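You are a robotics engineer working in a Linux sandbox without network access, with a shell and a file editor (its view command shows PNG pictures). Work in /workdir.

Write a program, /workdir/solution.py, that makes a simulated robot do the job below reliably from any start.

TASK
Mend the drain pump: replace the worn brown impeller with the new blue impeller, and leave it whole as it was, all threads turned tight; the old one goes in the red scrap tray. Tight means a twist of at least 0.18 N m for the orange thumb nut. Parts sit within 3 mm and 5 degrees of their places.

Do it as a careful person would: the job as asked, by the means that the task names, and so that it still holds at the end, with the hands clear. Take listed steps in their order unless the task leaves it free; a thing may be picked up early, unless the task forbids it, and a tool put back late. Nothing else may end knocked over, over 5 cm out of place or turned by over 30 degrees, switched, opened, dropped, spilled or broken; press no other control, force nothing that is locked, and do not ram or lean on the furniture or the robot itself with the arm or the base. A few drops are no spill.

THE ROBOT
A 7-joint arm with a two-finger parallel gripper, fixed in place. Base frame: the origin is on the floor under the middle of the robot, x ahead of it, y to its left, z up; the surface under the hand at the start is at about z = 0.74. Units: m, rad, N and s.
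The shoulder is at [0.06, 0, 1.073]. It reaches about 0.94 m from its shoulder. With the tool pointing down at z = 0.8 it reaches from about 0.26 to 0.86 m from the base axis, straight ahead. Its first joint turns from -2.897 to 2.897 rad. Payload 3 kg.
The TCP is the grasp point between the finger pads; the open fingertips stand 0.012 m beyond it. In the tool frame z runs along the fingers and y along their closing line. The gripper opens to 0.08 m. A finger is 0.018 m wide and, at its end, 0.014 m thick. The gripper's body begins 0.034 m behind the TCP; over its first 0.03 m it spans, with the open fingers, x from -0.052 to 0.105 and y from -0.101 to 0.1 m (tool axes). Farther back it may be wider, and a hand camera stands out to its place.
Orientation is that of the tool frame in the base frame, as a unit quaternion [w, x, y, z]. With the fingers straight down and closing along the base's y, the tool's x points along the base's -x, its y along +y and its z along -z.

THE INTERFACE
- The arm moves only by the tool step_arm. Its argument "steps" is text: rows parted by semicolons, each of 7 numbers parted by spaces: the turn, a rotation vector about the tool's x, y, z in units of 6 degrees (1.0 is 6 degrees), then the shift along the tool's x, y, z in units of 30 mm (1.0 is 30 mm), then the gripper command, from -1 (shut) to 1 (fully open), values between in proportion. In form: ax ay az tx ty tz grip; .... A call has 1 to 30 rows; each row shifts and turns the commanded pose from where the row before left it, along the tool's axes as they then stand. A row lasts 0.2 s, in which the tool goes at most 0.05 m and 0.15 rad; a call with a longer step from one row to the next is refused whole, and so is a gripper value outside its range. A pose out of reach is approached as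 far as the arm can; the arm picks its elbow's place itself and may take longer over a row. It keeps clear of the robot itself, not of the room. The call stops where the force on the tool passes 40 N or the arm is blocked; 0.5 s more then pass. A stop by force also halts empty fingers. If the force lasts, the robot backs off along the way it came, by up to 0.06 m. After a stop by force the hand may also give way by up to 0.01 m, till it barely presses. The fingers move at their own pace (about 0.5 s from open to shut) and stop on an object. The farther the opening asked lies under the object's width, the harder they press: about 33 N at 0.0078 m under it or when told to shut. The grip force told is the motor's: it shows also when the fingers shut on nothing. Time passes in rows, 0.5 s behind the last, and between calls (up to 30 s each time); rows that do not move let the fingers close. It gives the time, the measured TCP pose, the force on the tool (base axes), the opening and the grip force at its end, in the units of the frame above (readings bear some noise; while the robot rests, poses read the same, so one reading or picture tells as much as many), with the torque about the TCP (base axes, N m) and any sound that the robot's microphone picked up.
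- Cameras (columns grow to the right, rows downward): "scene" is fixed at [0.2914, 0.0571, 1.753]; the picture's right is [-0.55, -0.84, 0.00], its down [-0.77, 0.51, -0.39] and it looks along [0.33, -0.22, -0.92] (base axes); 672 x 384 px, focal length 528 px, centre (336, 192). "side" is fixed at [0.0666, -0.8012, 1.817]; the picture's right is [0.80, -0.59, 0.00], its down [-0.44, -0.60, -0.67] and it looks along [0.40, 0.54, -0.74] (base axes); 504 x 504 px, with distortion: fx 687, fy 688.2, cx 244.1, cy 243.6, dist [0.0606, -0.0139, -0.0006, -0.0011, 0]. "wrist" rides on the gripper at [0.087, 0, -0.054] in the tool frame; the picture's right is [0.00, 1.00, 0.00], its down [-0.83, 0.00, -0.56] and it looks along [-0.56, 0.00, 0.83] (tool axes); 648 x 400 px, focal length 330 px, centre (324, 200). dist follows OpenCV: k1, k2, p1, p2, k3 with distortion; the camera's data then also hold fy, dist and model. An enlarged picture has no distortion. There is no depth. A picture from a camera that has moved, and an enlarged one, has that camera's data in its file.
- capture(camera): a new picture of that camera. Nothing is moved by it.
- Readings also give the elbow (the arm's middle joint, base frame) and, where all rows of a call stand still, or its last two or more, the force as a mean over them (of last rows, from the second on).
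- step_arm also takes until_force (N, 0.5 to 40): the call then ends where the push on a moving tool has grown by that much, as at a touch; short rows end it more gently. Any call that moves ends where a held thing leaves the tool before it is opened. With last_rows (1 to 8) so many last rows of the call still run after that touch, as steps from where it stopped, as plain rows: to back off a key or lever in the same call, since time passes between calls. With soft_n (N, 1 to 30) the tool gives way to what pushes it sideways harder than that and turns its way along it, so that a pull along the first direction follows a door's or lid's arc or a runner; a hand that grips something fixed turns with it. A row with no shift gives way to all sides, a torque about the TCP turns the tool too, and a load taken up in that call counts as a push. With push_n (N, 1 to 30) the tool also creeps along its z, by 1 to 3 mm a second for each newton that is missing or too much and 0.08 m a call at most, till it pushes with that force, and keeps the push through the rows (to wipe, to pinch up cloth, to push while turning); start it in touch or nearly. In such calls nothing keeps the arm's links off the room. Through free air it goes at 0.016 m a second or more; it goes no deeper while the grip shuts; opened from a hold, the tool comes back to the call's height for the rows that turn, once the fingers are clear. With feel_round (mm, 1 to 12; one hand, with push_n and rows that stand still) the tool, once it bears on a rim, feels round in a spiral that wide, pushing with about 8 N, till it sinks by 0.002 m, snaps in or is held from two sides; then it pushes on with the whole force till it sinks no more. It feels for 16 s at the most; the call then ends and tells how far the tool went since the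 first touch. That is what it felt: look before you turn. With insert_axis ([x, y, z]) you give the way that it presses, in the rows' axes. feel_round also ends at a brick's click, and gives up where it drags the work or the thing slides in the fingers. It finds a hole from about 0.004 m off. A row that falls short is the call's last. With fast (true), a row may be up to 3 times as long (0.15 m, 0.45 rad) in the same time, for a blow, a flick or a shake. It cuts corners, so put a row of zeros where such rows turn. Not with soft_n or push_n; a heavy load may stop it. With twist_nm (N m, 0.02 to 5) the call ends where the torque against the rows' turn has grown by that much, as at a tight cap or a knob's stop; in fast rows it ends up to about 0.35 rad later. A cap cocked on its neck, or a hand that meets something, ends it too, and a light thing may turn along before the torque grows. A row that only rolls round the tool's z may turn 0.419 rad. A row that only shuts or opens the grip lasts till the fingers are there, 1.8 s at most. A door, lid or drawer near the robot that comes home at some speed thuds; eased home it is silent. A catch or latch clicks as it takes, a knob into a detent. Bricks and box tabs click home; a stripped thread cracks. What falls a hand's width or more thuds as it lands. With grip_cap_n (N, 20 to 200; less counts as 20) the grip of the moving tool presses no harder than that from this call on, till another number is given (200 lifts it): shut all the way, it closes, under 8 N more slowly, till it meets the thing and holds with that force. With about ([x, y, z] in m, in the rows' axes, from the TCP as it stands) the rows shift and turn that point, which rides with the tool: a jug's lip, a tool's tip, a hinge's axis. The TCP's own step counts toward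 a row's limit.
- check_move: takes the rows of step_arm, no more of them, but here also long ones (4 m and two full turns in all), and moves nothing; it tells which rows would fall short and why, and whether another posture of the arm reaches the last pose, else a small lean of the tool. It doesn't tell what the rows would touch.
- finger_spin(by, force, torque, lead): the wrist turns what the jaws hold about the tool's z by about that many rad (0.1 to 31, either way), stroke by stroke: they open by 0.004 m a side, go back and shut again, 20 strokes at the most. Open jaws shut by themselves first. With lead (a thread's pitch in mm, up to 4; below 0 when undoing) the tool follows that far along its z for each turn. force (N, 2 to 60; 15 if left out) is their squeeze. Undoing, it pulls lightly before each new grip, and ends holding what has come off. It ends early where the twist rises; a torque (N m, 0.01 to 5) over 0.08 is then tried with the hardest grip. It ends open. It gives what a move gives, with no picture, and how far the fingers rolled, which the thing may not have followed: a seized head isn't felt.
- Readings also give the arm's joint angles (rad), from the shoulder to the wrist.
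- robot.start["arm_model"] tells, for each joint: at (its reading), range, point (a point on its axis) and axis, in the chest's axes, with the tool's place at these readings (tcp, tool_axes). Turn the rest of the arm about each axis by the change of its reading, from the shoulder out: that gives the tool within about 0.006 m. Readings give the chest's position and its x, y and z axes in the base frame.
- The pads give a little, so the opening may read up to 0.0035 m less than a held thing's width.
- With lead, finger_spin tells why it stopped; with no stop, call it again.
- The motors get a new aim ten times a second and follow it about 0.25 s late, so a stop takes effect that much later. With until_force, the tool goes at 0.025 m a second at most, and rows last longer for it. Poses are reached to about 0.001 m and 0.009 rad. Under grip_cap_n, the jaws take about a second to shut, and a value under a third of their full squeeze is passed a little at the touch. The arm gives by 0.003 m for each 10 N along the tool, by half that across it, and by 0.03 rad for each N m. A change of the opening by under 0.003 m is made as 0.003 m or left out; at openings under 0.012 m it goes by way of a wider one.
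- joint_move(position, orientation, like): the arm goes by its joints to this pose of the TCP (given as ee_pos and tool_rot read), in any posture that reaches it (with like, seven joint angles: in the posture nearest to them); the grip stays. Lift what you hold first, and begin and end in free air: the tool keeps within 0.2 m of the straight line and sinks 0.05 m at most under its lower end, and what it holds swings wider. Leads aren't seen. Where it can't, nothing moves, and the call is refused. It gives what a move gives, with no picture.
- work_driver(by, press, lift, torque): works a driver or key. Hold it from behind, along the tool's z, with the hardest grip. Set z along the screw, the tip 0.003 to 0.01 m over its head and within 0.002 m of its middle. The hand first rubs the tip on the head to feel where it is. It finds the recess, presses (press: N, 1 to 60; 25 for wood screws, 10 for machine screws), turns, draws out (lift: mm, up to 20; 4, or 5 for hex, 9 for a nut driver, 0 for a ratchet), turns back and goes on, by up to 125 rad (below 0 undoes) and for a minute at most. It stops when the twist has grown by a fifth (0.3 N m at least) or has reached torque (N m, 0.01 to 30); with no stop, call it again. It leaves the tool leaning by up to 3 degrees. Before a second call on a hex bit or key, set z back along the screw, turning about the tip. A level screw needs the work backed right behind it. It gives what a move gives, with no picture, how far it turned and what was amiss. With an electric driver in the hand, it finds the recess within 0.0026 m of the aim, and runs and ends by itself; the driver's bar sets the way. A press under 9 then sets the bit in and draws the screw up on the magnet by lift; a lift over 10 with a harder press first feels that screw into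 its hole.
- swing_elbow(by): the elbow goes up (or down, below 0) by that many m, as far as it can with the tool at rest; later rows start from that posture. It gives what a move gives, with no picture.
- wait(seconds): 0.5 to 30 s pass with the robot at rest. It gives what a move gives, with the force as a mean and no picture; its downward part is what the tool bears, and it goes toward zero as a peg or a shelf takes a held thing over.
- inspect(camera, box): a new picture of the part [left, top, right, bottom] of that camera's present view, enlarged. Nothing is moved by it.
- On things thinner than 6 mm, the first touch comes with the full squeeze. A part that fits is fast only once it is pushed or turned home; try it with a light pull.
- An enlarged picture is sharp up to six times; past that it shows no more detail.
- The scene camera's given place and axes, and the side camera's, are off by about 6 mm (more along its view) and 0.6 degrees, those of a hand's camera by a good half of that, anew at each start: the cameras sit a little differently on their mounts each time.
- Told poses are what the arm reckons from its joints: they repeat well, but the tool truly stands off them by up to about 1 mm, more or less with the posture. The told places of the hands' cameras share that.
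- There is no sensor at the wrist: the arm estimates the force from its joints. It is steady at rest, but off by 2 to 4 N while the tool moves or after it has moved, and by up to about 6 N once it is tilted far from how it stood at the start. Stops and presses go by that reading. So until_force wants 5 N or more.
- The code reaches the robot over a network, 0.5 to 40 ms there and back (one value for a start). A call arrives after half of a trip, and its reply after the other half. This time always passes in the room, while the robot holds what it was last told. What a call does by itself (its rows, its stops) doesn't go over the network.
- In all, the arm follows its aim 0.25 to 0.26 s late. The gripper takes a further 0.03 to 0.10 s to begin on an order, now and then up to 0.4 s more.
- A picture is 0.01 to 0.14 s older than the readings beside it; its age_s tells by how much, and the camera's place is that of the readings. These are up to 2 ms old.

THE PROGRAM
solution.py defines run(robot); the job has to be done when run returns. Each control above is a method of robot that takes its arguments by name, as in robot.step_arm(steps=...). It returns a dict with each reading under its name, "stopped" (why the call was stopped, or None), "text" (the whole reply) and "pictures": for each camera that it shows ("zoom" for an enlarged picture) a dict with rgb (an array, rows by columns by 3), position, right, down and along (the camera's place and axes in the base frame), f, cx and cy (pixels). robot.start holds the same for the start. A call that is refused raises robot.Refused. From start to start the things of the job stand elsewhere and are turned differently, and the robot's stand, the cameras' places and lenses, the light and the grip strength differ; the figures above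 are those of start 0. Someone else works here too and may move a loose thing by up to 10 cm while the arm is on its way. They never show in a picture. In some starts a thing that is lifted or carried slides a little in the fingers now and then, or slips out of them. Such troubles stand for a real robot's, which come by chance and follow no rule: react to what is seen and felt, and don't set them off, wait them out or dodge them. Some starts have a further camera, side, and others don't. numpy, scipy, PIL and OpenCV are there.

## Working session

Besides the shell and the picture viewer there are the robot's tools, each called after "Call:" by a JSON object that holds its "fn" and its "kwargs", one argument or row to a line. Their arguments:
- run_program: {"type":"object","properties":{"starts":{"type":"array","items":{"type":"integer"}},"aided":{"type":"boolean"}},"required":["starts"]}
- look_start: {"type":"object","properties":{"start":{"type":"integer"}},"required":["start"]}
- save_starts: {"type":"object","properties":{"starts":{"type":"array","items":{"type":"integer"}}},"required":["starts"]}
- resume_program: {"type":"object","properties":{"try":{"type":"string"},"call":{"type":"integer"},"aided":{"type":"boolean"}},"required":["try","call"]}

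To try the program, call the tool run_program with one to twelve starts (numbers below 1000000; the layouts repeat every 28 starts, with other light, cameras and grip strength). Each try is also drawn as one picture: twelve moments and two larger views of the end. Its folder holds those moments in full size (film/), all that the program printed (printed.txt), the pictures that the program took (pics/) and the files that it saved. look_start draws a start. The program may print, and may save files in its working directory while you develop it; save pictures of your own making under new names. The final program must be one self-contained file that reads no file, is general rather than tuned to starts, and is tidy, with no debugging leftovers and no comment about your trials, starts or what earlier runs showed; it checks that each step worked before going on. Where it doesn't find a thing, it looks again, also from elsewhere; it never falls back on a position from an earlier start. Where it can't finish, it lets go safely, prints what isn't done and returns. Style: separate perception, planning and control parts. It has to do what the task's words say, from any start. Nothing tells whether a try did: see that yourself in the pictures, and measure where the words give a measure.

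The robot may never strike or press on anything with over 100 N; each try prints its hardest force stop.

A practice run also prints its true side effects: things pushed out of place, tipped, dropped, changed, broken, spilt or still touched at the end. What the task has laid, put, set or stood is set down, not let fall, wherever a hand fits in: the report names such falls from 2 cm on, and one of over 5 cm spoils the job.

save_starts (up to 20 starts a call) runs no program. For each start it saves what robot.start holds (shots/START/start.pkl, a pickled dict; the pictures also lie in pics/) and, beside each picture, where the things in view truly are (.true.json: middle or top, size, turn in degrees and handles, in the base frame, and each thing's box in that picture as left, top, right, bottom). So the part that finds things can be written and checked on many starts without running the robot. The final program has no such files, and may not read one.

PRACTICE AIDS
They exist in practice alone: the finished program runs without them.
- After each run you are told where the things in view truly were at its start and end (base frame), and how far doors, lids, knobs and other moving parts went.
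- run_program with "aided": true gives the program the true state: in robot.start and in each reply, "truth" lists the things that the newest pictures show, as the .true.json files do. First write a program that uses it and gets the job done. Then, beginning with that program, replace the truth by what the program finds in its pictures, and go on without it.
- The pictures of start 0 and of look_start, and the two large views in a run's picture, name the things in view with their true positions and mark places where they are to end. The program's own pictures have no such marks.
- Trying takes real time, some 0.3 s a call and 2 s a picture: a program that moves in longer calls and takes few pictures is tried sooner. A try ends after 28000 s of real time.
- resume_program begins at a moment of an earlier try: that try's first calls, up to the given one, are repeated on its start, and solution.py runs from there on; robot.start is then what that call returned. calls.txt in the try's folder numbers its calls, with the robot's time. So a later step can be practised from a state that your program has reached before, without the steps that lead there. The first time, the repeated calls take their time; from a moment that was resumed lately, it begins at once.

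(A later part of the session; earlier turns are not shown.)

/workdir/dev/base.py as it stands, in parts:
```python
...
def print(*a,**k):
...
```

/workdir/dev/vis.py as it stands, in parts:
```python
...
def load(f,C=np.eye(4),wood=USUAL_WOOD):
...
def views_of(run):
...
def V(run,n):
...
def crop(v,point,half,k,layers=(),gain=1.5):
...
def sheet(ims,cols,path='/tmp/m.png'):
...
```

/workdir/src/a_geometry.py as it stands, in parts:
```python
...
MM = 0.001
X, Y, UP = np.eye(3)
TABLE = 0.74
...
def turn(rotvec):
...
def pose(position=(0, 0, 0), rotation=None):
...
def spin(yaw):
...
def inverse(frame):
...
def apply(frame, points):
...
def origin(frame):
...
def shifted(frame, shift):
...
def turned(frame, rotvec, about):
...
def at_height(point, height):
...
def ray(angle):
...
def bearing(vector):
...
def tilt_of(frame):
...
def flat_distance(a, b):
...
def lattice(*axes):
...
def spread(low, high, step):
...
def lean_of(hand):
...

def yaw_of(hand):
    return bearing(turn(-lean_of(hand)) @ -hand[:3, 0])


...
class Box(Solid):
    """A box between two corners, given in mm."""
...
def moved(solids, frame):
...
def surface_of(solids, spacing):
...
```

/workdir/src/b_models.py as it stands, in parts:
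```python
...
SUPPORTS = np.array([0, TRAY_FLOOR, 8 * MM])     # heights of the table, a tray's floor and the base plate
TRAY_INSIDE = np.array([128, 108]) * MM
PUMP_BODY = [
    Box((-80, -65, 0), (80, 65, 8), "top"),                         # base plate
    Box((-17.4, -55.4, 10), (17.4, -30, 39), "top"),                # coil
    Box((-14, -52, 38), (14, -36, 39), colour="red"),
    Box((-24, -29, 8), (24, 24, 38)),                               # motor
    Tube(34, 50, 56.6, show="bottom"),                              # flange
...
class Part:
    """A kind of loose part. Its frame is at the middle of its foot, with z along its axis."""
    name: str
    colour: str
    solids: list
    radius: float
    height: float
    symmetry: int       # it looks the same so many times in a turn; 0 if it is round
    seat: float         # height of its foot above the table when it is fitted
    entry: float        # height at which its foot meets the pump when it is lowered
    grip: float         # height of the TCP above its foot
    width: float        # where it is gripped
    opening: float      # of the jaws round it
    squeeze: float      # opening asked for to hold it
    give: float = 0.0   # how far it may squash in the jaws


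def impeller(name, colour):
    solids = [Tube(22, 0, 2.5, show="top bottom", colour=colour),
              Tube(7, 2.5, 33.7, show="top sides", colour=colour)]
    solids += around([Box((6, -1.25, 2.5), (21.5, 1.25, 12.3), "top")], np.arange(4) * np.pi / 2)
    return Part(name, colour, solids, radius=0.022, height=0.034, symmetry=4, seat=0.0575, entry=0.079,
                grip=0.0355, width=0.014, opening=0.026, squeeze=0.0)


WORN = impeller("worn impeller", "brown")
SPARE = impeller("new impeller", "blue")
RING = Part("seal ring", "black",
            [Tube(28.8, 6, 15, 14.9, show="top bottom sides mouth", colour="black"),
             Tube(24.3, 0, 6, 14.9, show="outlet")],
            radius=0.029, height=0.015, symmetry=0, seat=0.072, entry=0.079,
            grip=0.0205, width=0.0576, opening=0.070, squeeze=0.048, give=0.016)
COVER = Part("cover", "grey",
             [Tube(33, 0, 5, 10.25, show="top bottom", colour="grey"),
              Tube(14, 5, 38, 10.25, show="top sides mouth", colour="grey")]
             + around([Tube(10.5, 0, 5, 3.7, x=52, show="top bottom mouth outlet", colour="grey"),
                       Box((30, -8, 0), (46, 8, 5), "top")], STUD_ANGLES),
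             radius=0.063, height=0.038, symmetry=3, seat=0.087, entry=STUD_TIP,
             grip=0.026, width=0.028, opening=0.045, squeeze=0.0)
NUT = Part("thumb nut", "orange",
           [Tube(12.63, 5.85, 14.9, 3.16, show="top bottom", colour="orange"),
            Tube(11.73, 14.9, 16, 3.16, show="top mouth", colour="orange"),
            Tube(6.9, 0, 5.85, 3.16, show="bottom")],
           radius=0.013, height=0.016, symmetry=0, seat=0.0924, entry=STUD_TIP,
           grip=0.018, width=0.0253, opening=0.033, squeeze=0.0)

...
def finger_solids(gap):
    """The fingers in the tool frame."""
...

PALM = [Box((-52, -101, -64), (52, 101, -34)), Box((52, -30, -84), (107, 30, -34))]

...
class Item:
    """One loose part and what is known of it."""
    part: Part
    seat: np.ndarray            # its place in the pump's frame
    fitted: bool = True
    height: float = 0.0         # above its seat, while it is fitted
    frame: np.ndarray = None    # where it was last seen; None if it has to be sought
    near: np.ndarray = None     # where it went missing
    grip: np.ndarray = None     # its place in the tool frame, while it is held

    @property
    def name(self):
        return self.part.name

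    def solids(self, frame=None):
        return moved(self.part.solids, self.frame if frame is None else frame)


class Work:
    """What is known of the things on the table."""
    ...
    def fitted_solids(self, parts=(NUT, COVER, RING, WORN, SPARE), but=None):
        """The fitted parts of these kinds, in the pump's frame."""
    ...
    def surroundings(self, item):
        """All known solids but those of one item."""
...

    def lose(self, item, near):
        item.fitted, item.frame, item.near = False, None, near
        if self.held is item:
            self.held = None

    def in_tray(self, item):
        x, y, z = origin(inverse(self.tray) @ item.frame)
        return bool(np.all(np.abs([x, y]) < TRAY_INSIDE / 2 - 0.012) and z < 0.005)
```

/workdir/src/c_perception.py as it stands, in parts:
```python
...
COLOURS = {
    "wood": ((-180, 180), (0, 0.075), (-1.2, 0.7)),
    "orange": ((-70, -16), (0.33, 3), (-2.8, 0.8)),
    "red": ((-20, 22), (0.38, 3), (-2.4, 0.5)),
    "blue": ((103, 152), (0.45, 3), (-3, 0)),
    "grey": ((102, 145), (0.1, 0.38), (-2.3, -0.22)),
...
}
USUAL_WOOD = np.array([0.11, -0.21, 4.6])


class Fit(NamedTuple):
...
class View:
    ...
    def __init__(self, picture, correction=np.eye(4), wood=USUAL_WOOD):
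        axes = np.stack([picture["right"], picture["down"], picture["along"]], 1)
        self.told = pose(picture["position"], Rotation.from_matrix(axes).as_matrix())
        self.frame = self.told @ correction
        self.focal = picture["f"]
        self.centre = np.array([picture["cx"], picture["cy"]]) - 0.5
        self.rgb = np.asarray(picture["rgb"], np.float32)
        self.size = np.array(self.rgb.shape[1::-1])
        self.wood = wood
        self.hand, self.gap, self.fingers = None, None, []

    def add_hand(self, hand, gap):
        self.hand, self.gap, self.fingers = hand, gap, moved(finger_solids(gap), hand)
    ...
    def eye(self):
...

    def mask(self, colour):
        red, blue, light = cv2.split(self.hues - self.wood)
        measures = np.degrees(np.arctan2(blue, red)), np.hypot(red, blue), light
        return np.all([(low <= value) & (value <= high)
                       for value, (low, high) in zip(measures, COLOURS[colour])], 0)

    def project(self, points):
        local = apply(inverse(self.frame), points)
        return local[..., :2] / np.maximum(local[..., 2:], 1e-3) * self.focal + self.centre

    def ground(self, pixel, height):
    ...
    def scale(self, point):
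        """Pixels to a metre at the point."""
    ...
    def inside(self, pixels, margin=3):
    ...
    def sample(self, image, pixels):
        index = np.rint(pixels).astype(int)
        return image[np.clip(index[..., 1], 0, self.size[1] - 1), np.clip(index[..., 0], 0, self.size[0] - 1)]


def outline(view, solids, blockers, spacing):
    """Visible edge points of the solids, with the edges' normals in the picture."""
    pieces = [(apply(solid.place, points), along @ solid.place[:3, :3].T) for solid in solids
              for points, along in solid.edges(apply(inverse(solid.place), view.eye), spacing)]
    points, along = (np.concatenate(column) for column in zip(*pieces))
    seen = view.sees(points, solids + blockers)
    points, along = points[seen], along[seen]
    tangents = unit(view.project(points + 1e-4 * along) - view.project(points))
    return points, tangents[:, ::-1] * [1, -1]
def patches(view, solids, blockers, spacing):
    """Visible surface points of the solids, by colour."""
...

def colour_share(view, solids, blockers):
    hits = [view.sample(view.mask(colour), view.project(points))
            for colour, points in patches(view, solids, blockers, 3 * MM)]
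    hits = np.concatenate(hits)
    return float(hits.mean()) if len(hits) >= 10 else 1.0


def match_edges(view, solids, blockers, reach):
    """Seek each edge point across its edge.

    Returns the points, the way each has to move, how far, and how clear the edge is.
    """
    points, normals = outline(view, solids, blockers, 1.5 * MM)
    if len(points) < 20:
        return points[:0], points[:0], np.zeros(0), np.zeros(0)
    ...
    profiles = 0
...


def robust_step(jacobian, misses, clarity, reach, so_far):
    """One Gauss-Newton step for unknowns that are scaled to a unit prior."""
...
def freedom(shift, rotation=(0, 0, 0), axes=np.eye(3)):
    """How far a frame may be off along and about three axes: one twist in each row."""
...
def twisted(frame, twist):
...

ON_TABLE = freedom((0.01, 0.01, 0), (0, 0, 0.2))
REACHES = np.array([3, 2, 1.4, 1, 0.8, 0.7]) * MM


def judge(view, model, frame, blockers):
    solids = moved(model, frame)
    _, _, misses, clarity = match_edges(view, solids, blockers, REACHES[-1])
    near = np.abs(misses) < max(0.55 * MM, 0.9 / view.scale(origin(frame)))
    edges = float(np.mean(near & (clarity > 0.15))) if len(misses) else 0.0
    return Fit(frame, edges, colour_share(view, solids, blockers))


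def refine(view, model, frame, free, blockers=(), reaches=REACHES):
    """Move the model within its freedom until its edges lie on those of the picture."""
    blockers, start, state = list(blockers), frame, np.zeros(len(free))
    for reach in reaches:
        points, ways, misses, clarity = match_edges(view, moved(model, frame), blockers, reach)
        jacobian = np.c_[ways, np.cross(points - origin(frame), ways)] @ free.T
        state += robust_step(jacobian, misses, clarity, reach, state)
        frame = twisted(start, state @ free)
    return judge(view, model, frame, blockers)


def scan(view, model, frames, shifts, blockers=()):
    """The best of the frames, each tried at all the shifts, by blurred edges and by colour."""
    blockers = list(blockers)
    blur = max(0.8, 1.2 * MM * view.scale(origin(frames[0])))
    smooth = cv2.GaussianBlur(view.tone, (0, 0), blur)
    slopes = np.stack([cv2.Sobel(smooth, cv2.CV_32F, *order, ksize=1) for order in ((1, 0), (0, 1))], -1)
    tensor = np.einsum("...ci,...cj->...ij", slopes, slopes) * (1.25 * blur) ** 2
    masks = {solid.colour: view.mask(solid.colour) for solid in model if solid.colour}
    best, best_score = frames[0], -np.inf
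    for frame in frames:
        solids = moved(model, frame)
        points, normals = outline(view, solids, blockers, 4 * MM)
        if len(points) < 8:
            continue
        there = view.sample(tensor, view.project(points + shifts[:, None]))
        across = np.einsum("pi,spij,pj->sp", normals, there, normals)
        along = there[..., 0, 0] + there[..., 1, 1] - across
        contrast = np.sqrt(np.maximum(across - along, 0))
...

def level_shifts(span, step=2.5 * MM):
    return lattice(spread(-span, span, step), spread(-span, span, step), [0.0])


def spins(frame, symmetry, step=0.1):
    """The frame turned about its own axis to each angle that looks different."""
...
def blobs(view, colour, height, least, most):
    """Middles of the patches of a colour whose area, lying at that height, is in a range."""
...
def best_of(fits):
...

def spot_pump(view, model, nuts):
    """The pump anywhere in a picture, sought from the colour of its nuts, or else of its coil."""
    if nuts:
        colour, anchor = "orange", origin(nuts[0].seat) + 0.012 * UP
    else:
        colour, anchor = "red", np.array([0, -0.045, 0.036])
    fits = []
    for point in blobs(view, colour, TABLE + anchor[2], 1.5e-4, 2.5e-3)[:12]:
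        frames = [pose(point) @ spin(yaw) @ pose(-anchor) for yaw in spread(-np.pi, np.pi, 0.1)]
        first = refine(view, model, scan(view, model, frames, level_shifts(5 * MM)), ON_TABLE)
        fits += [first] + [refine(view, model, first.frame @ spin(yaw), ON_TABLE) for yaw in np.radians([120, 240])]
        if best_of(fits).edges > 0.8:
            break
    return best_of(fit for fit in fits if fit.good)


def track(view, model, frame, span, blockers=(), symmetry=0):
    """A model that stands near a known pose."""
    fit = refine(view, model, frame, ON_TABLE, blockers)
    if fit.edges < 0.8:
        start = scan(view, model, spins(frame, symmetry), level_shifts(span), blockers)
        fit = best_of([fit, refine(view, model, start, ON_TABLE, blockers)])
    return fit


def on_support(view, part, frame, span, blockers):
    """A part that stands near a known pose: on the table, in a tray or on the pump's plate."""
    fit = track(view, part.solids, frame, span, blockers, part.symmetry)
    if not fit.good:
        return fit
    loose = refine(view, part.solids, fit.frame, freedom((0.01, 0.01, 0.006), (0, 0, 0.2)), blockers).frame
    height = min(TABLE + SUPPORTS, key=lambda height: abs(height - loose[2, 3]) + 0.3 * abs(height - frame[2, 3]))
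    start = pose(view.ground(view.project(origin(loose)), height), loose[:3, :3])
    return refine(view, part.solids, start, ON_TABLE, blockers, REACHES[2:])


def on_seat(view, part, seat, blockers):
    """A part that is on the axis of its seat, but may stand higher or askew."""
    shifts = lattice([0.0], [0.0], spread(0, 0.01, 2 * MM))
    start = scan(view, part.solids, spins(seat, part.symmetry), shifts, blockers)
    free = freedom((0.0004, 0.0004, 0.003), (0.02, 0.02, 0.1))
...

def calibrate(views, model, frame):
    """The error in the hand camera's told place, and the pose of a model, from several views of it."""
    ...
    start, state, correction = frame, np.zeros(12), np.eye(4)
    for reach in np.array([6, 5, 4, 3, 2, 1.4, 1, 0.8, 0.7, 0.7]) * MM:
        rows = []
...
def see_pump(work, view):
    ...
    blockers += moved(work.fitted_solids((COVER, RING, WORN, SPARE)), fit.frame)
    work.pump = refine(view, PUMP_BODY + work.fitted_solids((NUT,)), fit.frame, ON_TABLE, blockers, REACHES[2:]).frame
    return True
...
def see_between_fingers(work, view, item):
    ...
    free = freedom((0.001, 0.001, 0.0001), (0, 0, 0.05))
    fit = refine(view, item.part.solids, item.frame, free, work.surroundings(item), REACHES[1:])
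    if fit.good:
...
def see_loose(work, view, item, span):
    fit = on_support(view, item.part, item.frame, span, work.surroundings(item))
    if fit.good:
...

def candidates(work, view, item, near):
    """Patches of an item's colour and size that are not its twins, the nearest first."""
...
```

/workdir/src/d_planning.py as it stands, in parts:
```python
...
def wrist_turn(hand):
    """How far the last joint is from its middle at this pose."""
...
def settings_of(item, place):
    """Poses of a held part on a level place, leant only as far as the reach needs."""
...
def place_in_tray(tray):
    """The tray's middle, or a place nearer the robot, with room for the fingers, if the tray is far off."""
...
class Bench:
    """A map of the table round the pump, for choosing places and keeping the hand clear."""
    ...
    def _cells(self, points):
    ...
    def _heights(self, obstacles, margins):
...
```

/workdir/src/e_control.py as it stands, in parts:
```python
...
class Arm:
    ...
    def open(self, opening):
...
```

```bash
cd /workdir && cp -r src old/src_v2 && cat > /tmp/a.py <<'E'
exec(open('/workdir/dev/vis.py').read())
PARTS={p.name:p for p in (NUT,COVER,RING,WORN,SPARE)}
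run='014_start19'; vs=views_of(run); d=vs[max(n for n in vs if any(i[0]=='worn impeller' and i[4] is not None for i in vs[n]['items']))]
w=Work(); w.pump=d['pump']; w.tray=d['tray']
for it,(name,seat,fitted,frame,grip,height) in zip(w.items,d['items']): it.fitted,it.frame,it.grip,it.height=fitted,frame,grip,height
w.held=w.worn; b=Bench(origin(w.pump)); place=place_in_tray(w.tray)
print(origin(w.tray),place,origin(w.pump))
hs=settings_of(w.worn,place); print(len(hs))
close,wide=b._heights(w.surroundings(w.worn),(1,4)); shape=surface_of(PALM+finger_solids(.026),.006)
for h in hs:
    p=apply(h,shape); bad=p[:,2]<close[b._cells(p)]+.002
    print(round(wrist_turn(h),2),np.round(lean_of(h),2),bad.sum(),np.round(shape[bad][:1]*1000),np.round(p[bad][:1]*1000))
import pickle
s=pickle.load(open('shots/0/start.pkl','rb')); print(s['arm_model']['range'])
E
python3 /tmp/a.py
```

```text
[0.91 0.07 0.74] [0.88 0.07 0.74] [0.67 0.23 0.74]
33
-1.4 [ 0.01 -0.2   0.  ] 7 [[-10. -29.  12.]] [[873.  45. 771.]]
-1.2 [ 0.01 -0.2   0.  ] 5 [[ -5. -29.  12.]] [[875.  45. 771.]]
-1.01 [ 0.01 -0.2   0.  ] 3 [[  0. -29.  12.]] [[876.  45. 771.]]
-0.81 [ 0.01 -0.2   0.  ] 3 [[  5. -29.  12.]] [[876.  45. 771.]]
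-0.61 [ 0.02 -0.2   0.  ] 1 [[ 5. 29. 12.]] [[867. 101. 770.]]
-0.42 [ 0.02 -0.2   0.  ] 3 [[10. 24. 12.]] [[860.  91. 769.]]
-0.22 [ 0.02 -0.2   0.  ] 6 [[ 0. 29. 12.]] [[862.  97. 769.]]
-0.02 [ 0.02 -0.2   0.  ] 7 [[-5. 29. 12.]] [[861.  97. 769.]]
0.17 [ 0.02 -0.2   0.  ] 8 [[-10.  29.  12.]] [[859.  97. 769.]]
0.37 [ 0.02 -0.2   0.  ] 7 [[-10.  29.   7.]] [[855.  92. 772.]]
0.57 [ 0.02 -0.2   0.  ] 7 [[-10.  24.   7.]] [[857.  86. 773.]]
0.76 [ 0.02 -0.2   0.  ] 4 [[-10.  29.   7.]] [[850.  81. 771.]]
0.96 [ 0.02 -0.2   0.  ] 2 [[10. 29.  7.]] [[854.  56. 772.]]
1.15 [ 0.02 -0.2   0.  ] 5 [[ 0. 29.  7.]] [[854.  60. 772.]]
1.35 [ 0.02 -0.2   0.  ] 7 [[-5. 29.  7.]] [[854.  59. 772.]]
1.55 [ 0.02 -0.2   0.  ] 9 [[-10.  29.   7.]] [[853.  58. 772.]]
1.74 [ 0.02 -0.2   0.  ] 7 [[-10.  29.   7.]] [[857.  53. 772.]]
1.94 [ 0.02 -0.2   0.  ] 5 [[-10.  29.   7.]] [[861.  49. 773.]]
2.14 [ 0.02 -0.2   0.  ] 3 [[-10.  29.  12.]] [[868.  46. 769.]]
2.33 [ 0.02 -0.2   0.  ] 1 [[-10.  29.  12.]] [[873.  44. 770.]]
2.53 [ 0.02 -0.2   0.  ] 0 [] []
2.72 [ 0.02 -0.2   0.  ] 2 [[-10. -29.  12.]] [[859.  96. 769.]]
2.92 [ 0.02 -0.19  0.  ] 4 [[-10. -29.   7.]] [[855.  92. 773.]]
3.12 [ 0.02 -0.19  0.  ] 7 [[-10. -29.   7.]] [[852.  86. 772.]]
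-2.97 [ 0.02 -0.19  0.  ] 7 [[-10. -29.   7.]] [[850.  81. 772.]]
-2.77 [ 0.02 -0.19  0.  ] 8 [[ -5. -29.   7.]] [[851.  80. 772.]]
-2.58 [ 0.02 -0.2   0.  ] 6 [[  0. -29.   7.]] [[851.  79. 772.]]
-2.38 [ 0.02 -0.2   0.  ] 4 [[  5. -29.   7.]] [[850.  78. 771.]]
-2.19 [ 0.01 -0.2   0.  ] 4 [[-10. -29.   7.]] [[854.  58. 772.]]
-1.99 [ 0.01 -0.2   0.  ] 4 [[-10. -29.   7.]] [[857.  53. 773.]]
-1.79 [ 0.01 -0.2   0.  ] 5 [[-10. -29.  12.]] [[863.  49. 769.]]
-1.6 [ 0.01 -0.2   0.  ] 9 [[-10. -29.  12.]] [[868.  46. 770.]]
-1.4 [ 0.01 -0.2   0.  ] 7 [[-10. -29.  12.]] [[873.  45. 771.]]
[[-2.86234, 2.86234], [-1.72788, 1.72788], [-2.86234, 2.86234], [0.10472, 3.03687], [-2.86234, 2.86234], [-0.57596, 3.12414], [-3.64774, 2.07694]]
```

```bash
cd /workdir && python3 - <<'E'
import re
def sub(path, old, new, count=1):
    s=open(path).read(); assert s.count(old)>=1, (path, old[:60]); 
    if count==1: assert s.count(old)==1, (path, 'many', old[:60])
    open(path,'w').write(s.replace(old,new))
def between(path, start, end, new):
    s=open(path).read(); i=s.index(start); j=s.index(end,i) if end else len(s); open(path,'w').write(s[:i]+new+s[j:])

# ---------------- geometry
A='src/a_geometry.py'
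sub(A,'''def yaw_of(hand):''','''def lean_angle(hand):
    return float(np.linalg.norm(lean_of(hand)))


def yaw_of(hand):''')

# ---------------- models
B='src/b_models.py'
sub(B,'''    width: float        # where it is gripped
''','''    waist: float        # height of the middle of the cylinder by which it is gripped
    width: float        # of that cylinder
''')
sub(B,'''    give: float = 0.0   # how far it may squash in the jaws
''','''    give: float = 0.0   # how far it may squash in the jaws

    @property
    def middle(self):
        return 0.45 * self.height * UP

    @property
    def core(self):
        """The solids that are round about its axis."""
        return [solid for solid in self.solids if isinstance(solid, Tube) and not origin(solid.place).any()]
''')
sub(B,'grip=0.0355, width','grip=0.0355, waist=0.027, width')
sub(B,'grip=0.0205, width=0.0576, opening=0.070, squeeze=0.048','grip=0.0205, waist=0.0105, width=0.0576, opening=0.070, squeeze=0.047')
sub(B,'grip=0.026, width','grip=0.026, waist=0.026, width')
sub(B,'grip=0.018, width','grip=0.018, waist=0.011, width')
sub(B,'PALM = [Box((-52, -101, -64), (52, 101, -34)), Box((52, -30, -84), (107, 30, -34))]',
      'PALM = [Box((-52, -101, -64), (52, 101, -32)), Box((52, -32, -84), (109, 32, -32))]')
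sub(B,'''    grip: np.ndarray = None     # its place in the tool frame, while it is held
''','''    grip: np.ndarray = None     # its place in the tool frame when it was last held
''')
sub(B,'''    def solids(self, frame=None):''','''    @property
    def middle(self):
        return apply(self.frame, self.part.middle)

    def solids(self, frame=None):''')
sub(B,'''    def lose(self, item, near):''','''    def twins(self, item):
        """Middles of the other items of the same kind."""
        return [apply(self.seat(other), other.part.middle) if other.fitted else other.middle for other in self.items
                if other.part is item.part and other is not item and (other.fitted or other.frame is not None)]

    def lose(self, item, near):''')
between(B,'    def in_tray',None,'''    def in_tray(self, item):
        x, y, z = apply(inverse(self.tray), item.middle)
        return bool(np.all(np.abs([x, y]) < TRAY_INSIDE / 2 - 0.012) and z < 0.022)


''')

# ---------------- perception
C='src/c_perception.py'
between(C,'def colour_share','def match_edges','''def colour_hits(view, solids, blockers):
    return np.concatenate([view.sample(view.mask(colour), view.project(points))
                           for colour, points in patches(view, solids, blockers, 3 * MM)])


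''')
sub(C,'''        self.hand, self.gap, self.fingers = None, None, []
''','''        self.hand, self.gap, self.fingers = None, None, []
        self._masks = {}
''')
between(C,'    def mask(self, colour):','    def project','''    def mask(self, colour):
        if colour not in self._masks:
            red, blue, light = cv2.split(self.hues - self.wood)
            measures = np.degrees(np.arctan2(blue, red)), np.hypot(red, blue), light
            self._masks[colour] = np.all([(low <= value) & (value <= high)
                                          for value, (low, high) in zip(measures, COLOURS[colour])], 0)
        return self._masks[colour]

''')
sub(C,'''        return image[np.clip(index[..., 1], 0, self.size[1] - 1), np.clip(index[..., 0], 0, self.size[0] - 1)]
''','''        return image[np.clip(index[..., 1], 0, self.size[1] - 1), np.clip(index[..., 0], 0, self.size[0] - 1)]

    def sample_shifted(self, image, points, shifts):
        """The image's values at each point (rows) moved by each shift (columns)."""
        lens = np.c_[self.focal * np.eye(3, 2), np.r_[0, 0, 1]]
        lens[2, :2] = self.centre
        into = self.frame[:3, :3] @ lens
        points, shifts = np.float32((points - self.eye) @ into), np.float32(shifts @ into)
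        u, v, depth = (points[:, axis, None] + shifts[:, axis] for axis in range(3))
        return cv2.remap(image, u / depth, v / depth, cv2.INTER_NEAREST)
''')
between(C,'ON_TABLE = freedom','def level_shifts','''ON_TABLE = freedom((0.01, 0.01, 0), (0, 0, 0.2))
ANY_WAY = freedom((0.01, 0.01, 0.01), (0.3, 0.3, 0.3))
REACHES = np.array([3, 2, 1.4, 1, 0.8, 0.7]) * MM
WIDE_REACHES = np.r_[np.array([6, 5, 4]) * MM, REACHES, REACHES[-1]]


def judge(views, model, frame, blockers):
    solids, found = moved(model, frame), []
    for view in views:
        _, _, misses, clarity = match_edges(view, solids, blockers, REACHES[-1])
        found += list((np.abs(misses) < max(0.55 * MM, 0.9 / view.scale(origin(frame)))) & (clarity > 0.15))
    hits = np.concatenate([colour_hits(view, solids, blockers) for view in views])
    return Fit(frame, float(np.mean(found)) if found else 0.0, float(hits.mean()) if len(hits) >= 10 else 1.0)


def refine(views, model, frame, free, blockers=(), reaches=REACHES):
    """Move the model within its freedom until its edges lie on those of the pictures."""
    blockers, start, state = list(blockers), frame, np.zeros(len(free))
    for reach in reaches:
        matches = [match_edges(view, moved(model, frame), blockers, reach) for view in views]
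        points, ways, misses, clarity = (np.concatenate(column) for column in zip(*matches))
        jacobian = np.c_[ways, np.cross(points - origin(frame), ways)] @ free.T
        state += robust_step(jacobian, misses, clarity, reach, state)
        frame = twisted(start, state @ free)
    return judge(views, model, frame, blockers)


def edge_maps(view, blur, count=12):
    """For each of several directions, how clearly each pixel lies on an edge across that direction."""
    smooth = cv2.GaussianBlur(view.tone, (0, 0), blur)
    dx, dy = (1.25 * blur * cv2.Sobel(smooth, cv2.CV_32F, *order, ksize=1) for order in ((1, 0), (0, 1)))
    straight, slanting = np.sum(dx * dx - dy * dy, -1), np.sum(2 * dx * dy, -1)
    contrasts = [np.sqrt(np.maximum(straight * np.cos(angle) + slanting * np.sin(angle), 0))
                 for angle in 2 * np.pi * np.arange(count) / count]
    return [np.float32(contrast / (contrast + 0.2)) for contrast in contrasts]


def ratings(view, model, frames, shifts, blockers, blur):
    """How well each frame (rows) at each shift (columns) matches the blurred edges and the colours."""
    maps = edge_maps(view, max(0.8, blur * view.scale(origin(frames[0]))))
    masks = {solid.colour: np.float32(view.mask(solid.colour)) for solid in model if solid.colour}
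    scores = np.zeros((len(frames), len(shifts)))
    for score, frame in zip(scores, frames):
        solids = moved(model, frame)
        points, normals = outline(view, solids, blockers, 4 * MM)
        if len(points) < 8:
            continue
        directions = np.rint(np.arctan2(normals[:, 1], normals[:, 0]) / np.pi * len(maps)).astype(int) % len(maps)
        for direction in set(directions):
            score += view.sample_shifted(maps[direction], points[directions == direction], shifts).sum(0)
        score *= 2 / len(points)
        for colour, points in patches(view, solids, blockers, 5 * MM):
            if len(points):
                score += view.sample_shifted(masks[colour], points, shifts).mean(0) / len(masks)
    return scores


def scan(views, model, frames, shifts, blockers=(), blur=1.2 * MM):
    """The best of the frames, each tried at all the shifts."""
    scores = sum(ratings(view, model, frames, shifts, list(blockers), blur) for view in views)
    frame, shift = np.unravel_index(np.argmax(scores), scores.shape)
    return shifted(frames[frame], shifts[shift])


''')
between(C,'def spot_pump','def calibrate','''def spot_pump(view, model, nuts):
    """The pump anywhere in a picture, sought from the colour of its nuts, or else of its coil."""
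    if nuts:
        colour, anchor = "orange", origin(nuts[0].seat) + 0.012 * UP
    else:
        colour, anchor = "red", np.array([0, -0.045, 0.036])
    fits = []
    for point in blobs(view, colour, TABLE + anchor[2], 1.5e-4, 2.5e-3)[:12]:
        frames = [pose(point) @ spin(yaw) @ pose(-anchor) for yaw in spread(-np.pi, np.pi, 0.1)]
        first = refine([view], model, scan([view], model, frames, level_shifts(5 * MM)), ON_TABLE)
        fits += [first] + [refine([view], model, first.frame @ spin(yaw), ON_TABLE) for yaw in np.radians([120, 240])]
        if best_of(fits).edges > 0.8:
            break
    return best_of(fit for fit in fits if fit.good)


def track(view, model, frame, span, blockers=(), symmetry=0):
    """A model that lies near a known pose, at the same height and tilt."""
    fit = refine([view], model, frame, ON_TABLE, blockers)
    if fit.edges < 0.8:
        start = scan([view], model, spins(frame, symmetry), level_shifts(span), blockers)
        fit = best_of([fit, refine([view], model, start, ON_TABLE, blockers)])
    return fit


def on_support(view, part, point, blockers):
    """A part that stands upright near a point, on the table or in a tray."""
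    fit = track(view, part.solids, pose(at_height(point, TABLE)), 0.015, blockers, part.symmetry)
    if not fit.good:
        return fit
    loose = refine([view], part.solids, fit.frame, freedom((0.01, 0.01, 0.006), (0, 0, 0.2)), blockers).frame
    height = min(TABLE + SUPPORTS, key=lambda height: abs(height - loose[2, 3]) + 0.3 * (height - TABLE))
    start = pose(view.ground(view.project(origin(loose)), height), loose[:3, :3])
    return refine([view], part.solids, start, ON_TABLE, blockers, REACHES[2:])


def on_seat(view, part, seat, blockers):
    """A part that is on the axis of its seat, but may stand higher or askew."""
    shifts = lattice([0.0], [0.0], spread(0, 0.01, 2 * MM))
    start = scan([view], part.solids, spins(seat, part.symmetry), shifts, blockers)
    free = freedom((0.0004, 0.0004, 0.003), (0.02, 0.02, 0.1))
    return best_of(refine([view], part.solids, frame, free, blockers) for frame in (seat, start))


def in_fingers(view, model, frame, hand):
    """A held model, which may have slid along the pads or swung between them.

    One picture tells the distance only roughly, so the known place across the fingers is kept
    unless the model has plainly moved.
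    """
    axes = hand[:3, :3]
    fit = refine([view], model, frame, freedom((0.0002, 0.0005, 0.003), (0.015, 0.02, 0.03), axes))
    if fit.edges > 0.8 and np.linalg.norm(origin(fit.frame) - origin(frame)) < 1.5 * MM:
        return fit
    free = freedom((0.002, 0.0005, 0.003), (0.015, 0.05, 0.03), axes)
    shifts = lattice(spread(-0.008, 0.008, 2 * MM), [0.0], spread(-0.004, 0.012, 2 * MM)) @ axes.T
    frames = [turned(frame, angle * axes[:, 1], origin(hand)) for angle in spread(-0.6, 0.6, 0.15)]
    return best_of(refine([view], model, start, free) for start in (fit.frame, scan([view], model, frames, shifts)))


def attitudes(step=0.35):
    """Rotations that point an axis every way."""
    return [turn(tilt * ray(angle)) for tilt in spread(0, np.pi, step)
            for angle in np.linspace(0, 2 * np.pi, 1 + int(2 * np.pi * np.sin(tilt) / step), endpoint=False)]


def coloured_places(views, part, centre, twins):
    """Places round a centre that have the part's colour in all the views, but for one in which they may be hidden."""
    size = min(part.radius, 0.03)
    across = spread(-SEARCH_SPAN, SEARCH_SPAN, np.clip(size / 5, 3 * MM, 5 * MM))
    places = at_height(centre, TABLE) + lattice(across, across, spread(0.006, 0.14, across[1] - across[0]))
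    shares = []
    for view in views:
        box = int(1.4 * size * view.scale(centre))
        pixels = view.project(places)
        shares.append(view.sample(cv2.blur(np.float32(view.mask(part.colour)), (box, box)), pixels)
                      * view.inside(pixels))
    shares = np.sort(shares, 0)[1]
    for twin in twins:
        shares[np.linalg.norm(places - twin, axis=1) < 1.7 * part.radius] = 0
    best = np.argsort(-shares)[:8000]
    return places[best[shares[best] > max(0.12, 0.35 * shares.max())]]


def in_any_pose(views, part, places, blockers):
    """A part that lies any way up with its middle at one of the places."""
    centre = np.median(places, 0)
    frames = [pose(centre, rotation) @ pose(-part.middle) for rotation in attitudes()]
    scores = sum(ratings(view, part.core, frames, places - centre, [], 2 * MM) for view in views)
    nudges = lattice(*[spread(-0.004, 0.004, 2 * MM)] * 3)
    fits = []
    for index in np.argsort(-scores.max(1))[:10]:
        frame = shifted(frames[index], places[np.argmax(scores[index])] - centre)
        frame = scan(views, part.solids, spins(frame, part.symmetry, 0.15), nudges, blockers, 2 * MM)
        fit = refine(views, part.solids, frame, ANY_WAY, blockers, WIDE_REACHES)
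        if apply(fit.frame, surface_of(part.solids, 3 * MM))[:, 2].min() > TABLE - 3 * MM:
            fits.append(fit)
    return best_of(fit for fit in fits if fit.good)


def levelled(frame):
    """The frame set exactly upright on a support if it is nearly so."""
    height = min(TABLE + SUPPORTS, key=lambda height: abs(height - frame[2, 3]))
    if tilt_of(frame) > 0.06 or abs(height - frame[2, 3]) > 1.5 * MM:
        return frame
    return pose(at_height(origin(frame), height)) @ spin(bearing(frame[:3, 0]))


''')
sub(C,"for reach in np.array([6, 5, 4, 3, 2, 1.4, 1, 0.8, 0.7, 0.7]) * MM:","for reach in WIDE_REACHES:")
sub(C,'USUAL_WOOD = np.array([0.11, -0.21, 4.6])\n','USUAL_WOOD = np.array([0.11, -0.21, 4.6])\nSEARCH_SPAN = 0.12      # a missing part is sought this far to each side of a point\n')
sub(C,"work.pump = refine(view, PUMP_BODY + work.fitted_solids((NUT,)), fit.frame, ON_TABLE, blockers, REACHES[2:]).frame",
      "model = PUMP_BODY + work.fitted_solids((NUT,))\n    work.pump = refine([view], model, fit.frame, ON_TABLE, blockers, REACHES[2:]).frame")
sub(C,"fit = refine(view, item.part.solids, item.frame, free,","fit = refine([view], item.part.solids, item.frame, free,")
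sub(C,"fit = on_support(view, item.part, item.frame, span, work.surroundings(item))","fit = track(view, item.part.solids, item.frame, span, work.surroundings(item), item.part.symmetry)")
between(C,'def candidates',None,'''def see_anywhere(work, views, item, centre):
    """Find an item near a point in whatever pose, from views from several sides."""
    places = coloured_places(views, item.part, centre, work.twins(item))
    fit = in_any_pose(views, item.part, places, work.surroundings(item)) if len(places) else None
    if fit:
        item.frame = levelled(fit.frame)
    return bool(fit)


def candidates(work, view, item, near):
    """Patches of an item's colour and size that are not its twins, the nearest first."""
    part = item.part
    area = np.pi * part.radius ** 2
    points = [point for point in blobs(view, part.colour, TABLE + part.middle[2], 0.12 * area, 3 * area)
              if all(flat_distance(view.ground(view.project(point), twin[2]), twin) > 0.012
                     for twin in work.twins(item))]
    return sorted(points, key=lambda point: flat_distance(point, near))[:6]


''')
E
cat >> dev/vis.py <<'E'

def work_of(d):
    w=Work(); w.pump=d['pump']; w.tray=d['tray']
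    for it,(name,seat,fitted,frame,grip,height) in zip(w.items,d['items']):
        it.fitted,it.frame,it.grip,it.height=fitted,frame,grip,height
        if grip is not None: w.held=it
    return w
def fs(F): return '[%.1f %.1f %.1f y%.0f t%.1f]'%(*(origin(F)*1000),np.degrees(bearing(F[:3,0])),np.degrees(tilt_of(F)))
E
cat > /tmp/a.py <<'E'
exec(open('/workdir/dev/vis.py').read())
ims=[]
for run,after,name,near in (('014_start25',305,'cover',(.6302,-.1572,.915)),('014_start1',528,'ring',(.3516,.6064,.9)),('014_start14',529,'ring',(.098,.7478,.9)),('014_start13',544,'ring',(.28,.59,.9))):
    vs=views_of(run); ns=[n for n in vs if n>after and vs[n]['f']<335 and vs[n]['hand'][2,3]>1.05][:4]
    views=[V(run,n) for n in ns]; print(run,ns)
    if len(views)<3:
        views+= [V(run,n) for n in vs if n>after and vs[n]['f']>335][:3]
    w=work_of(views[0].d); item=getattr(w,name); item.frame=None; item.fitted=False
    t=time.process_time(); c=at_height(near,TABLE+.04); P=coloured_places(views,item.part,c,[]); print(len(P),time.process_time()-t)
    fit=in_any_pose(views,item.part,P,w.surroundings(item)); print(fit and (fs(fit.frame),fit.edges,fit.colour),time.process_time()-t)
    if fit:
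        for v in views[:4]: ims.append(crop(v,origin(fit.frame),.075*v.scale(origin(fit.frame)),300/(.15*v.scale(origin(fit.frame))),[(moved(item.part.solids,fit.frame),(0,255,0))]))
sheet(ims,4)
E
python3 /tmp/a.py
```

```text
014_start25 [310, 319, 328, 337]
3146 0.08979250800000005
('[637.2 -131.7 744.3 y56 t6.1]', 0.9131238447319778, 0.6711140760507005) 20.604013916
014_start1 [537, 542, 549, 558]
3075 0.08342728099999874
('[349.1 610.9 814.2 y-1 t16.2]', 0.8033763654419066, 0.7336343115124153) 7.562509810999998
014_start14 []
8000 0.07366146000000029
('[99.3 750.5 816.9 y-1 t13.7]', 0.8385416666666666, 0.8583162217659137) 7.855933102000002
014_start13 [552, 557, 563, 569]
2645 0.10288461999999754
('[278.7 581.1 814.7 y-1 t15.7]', 0.8637274549098196, 0.6423248882265276) 7.4066269849999955
```

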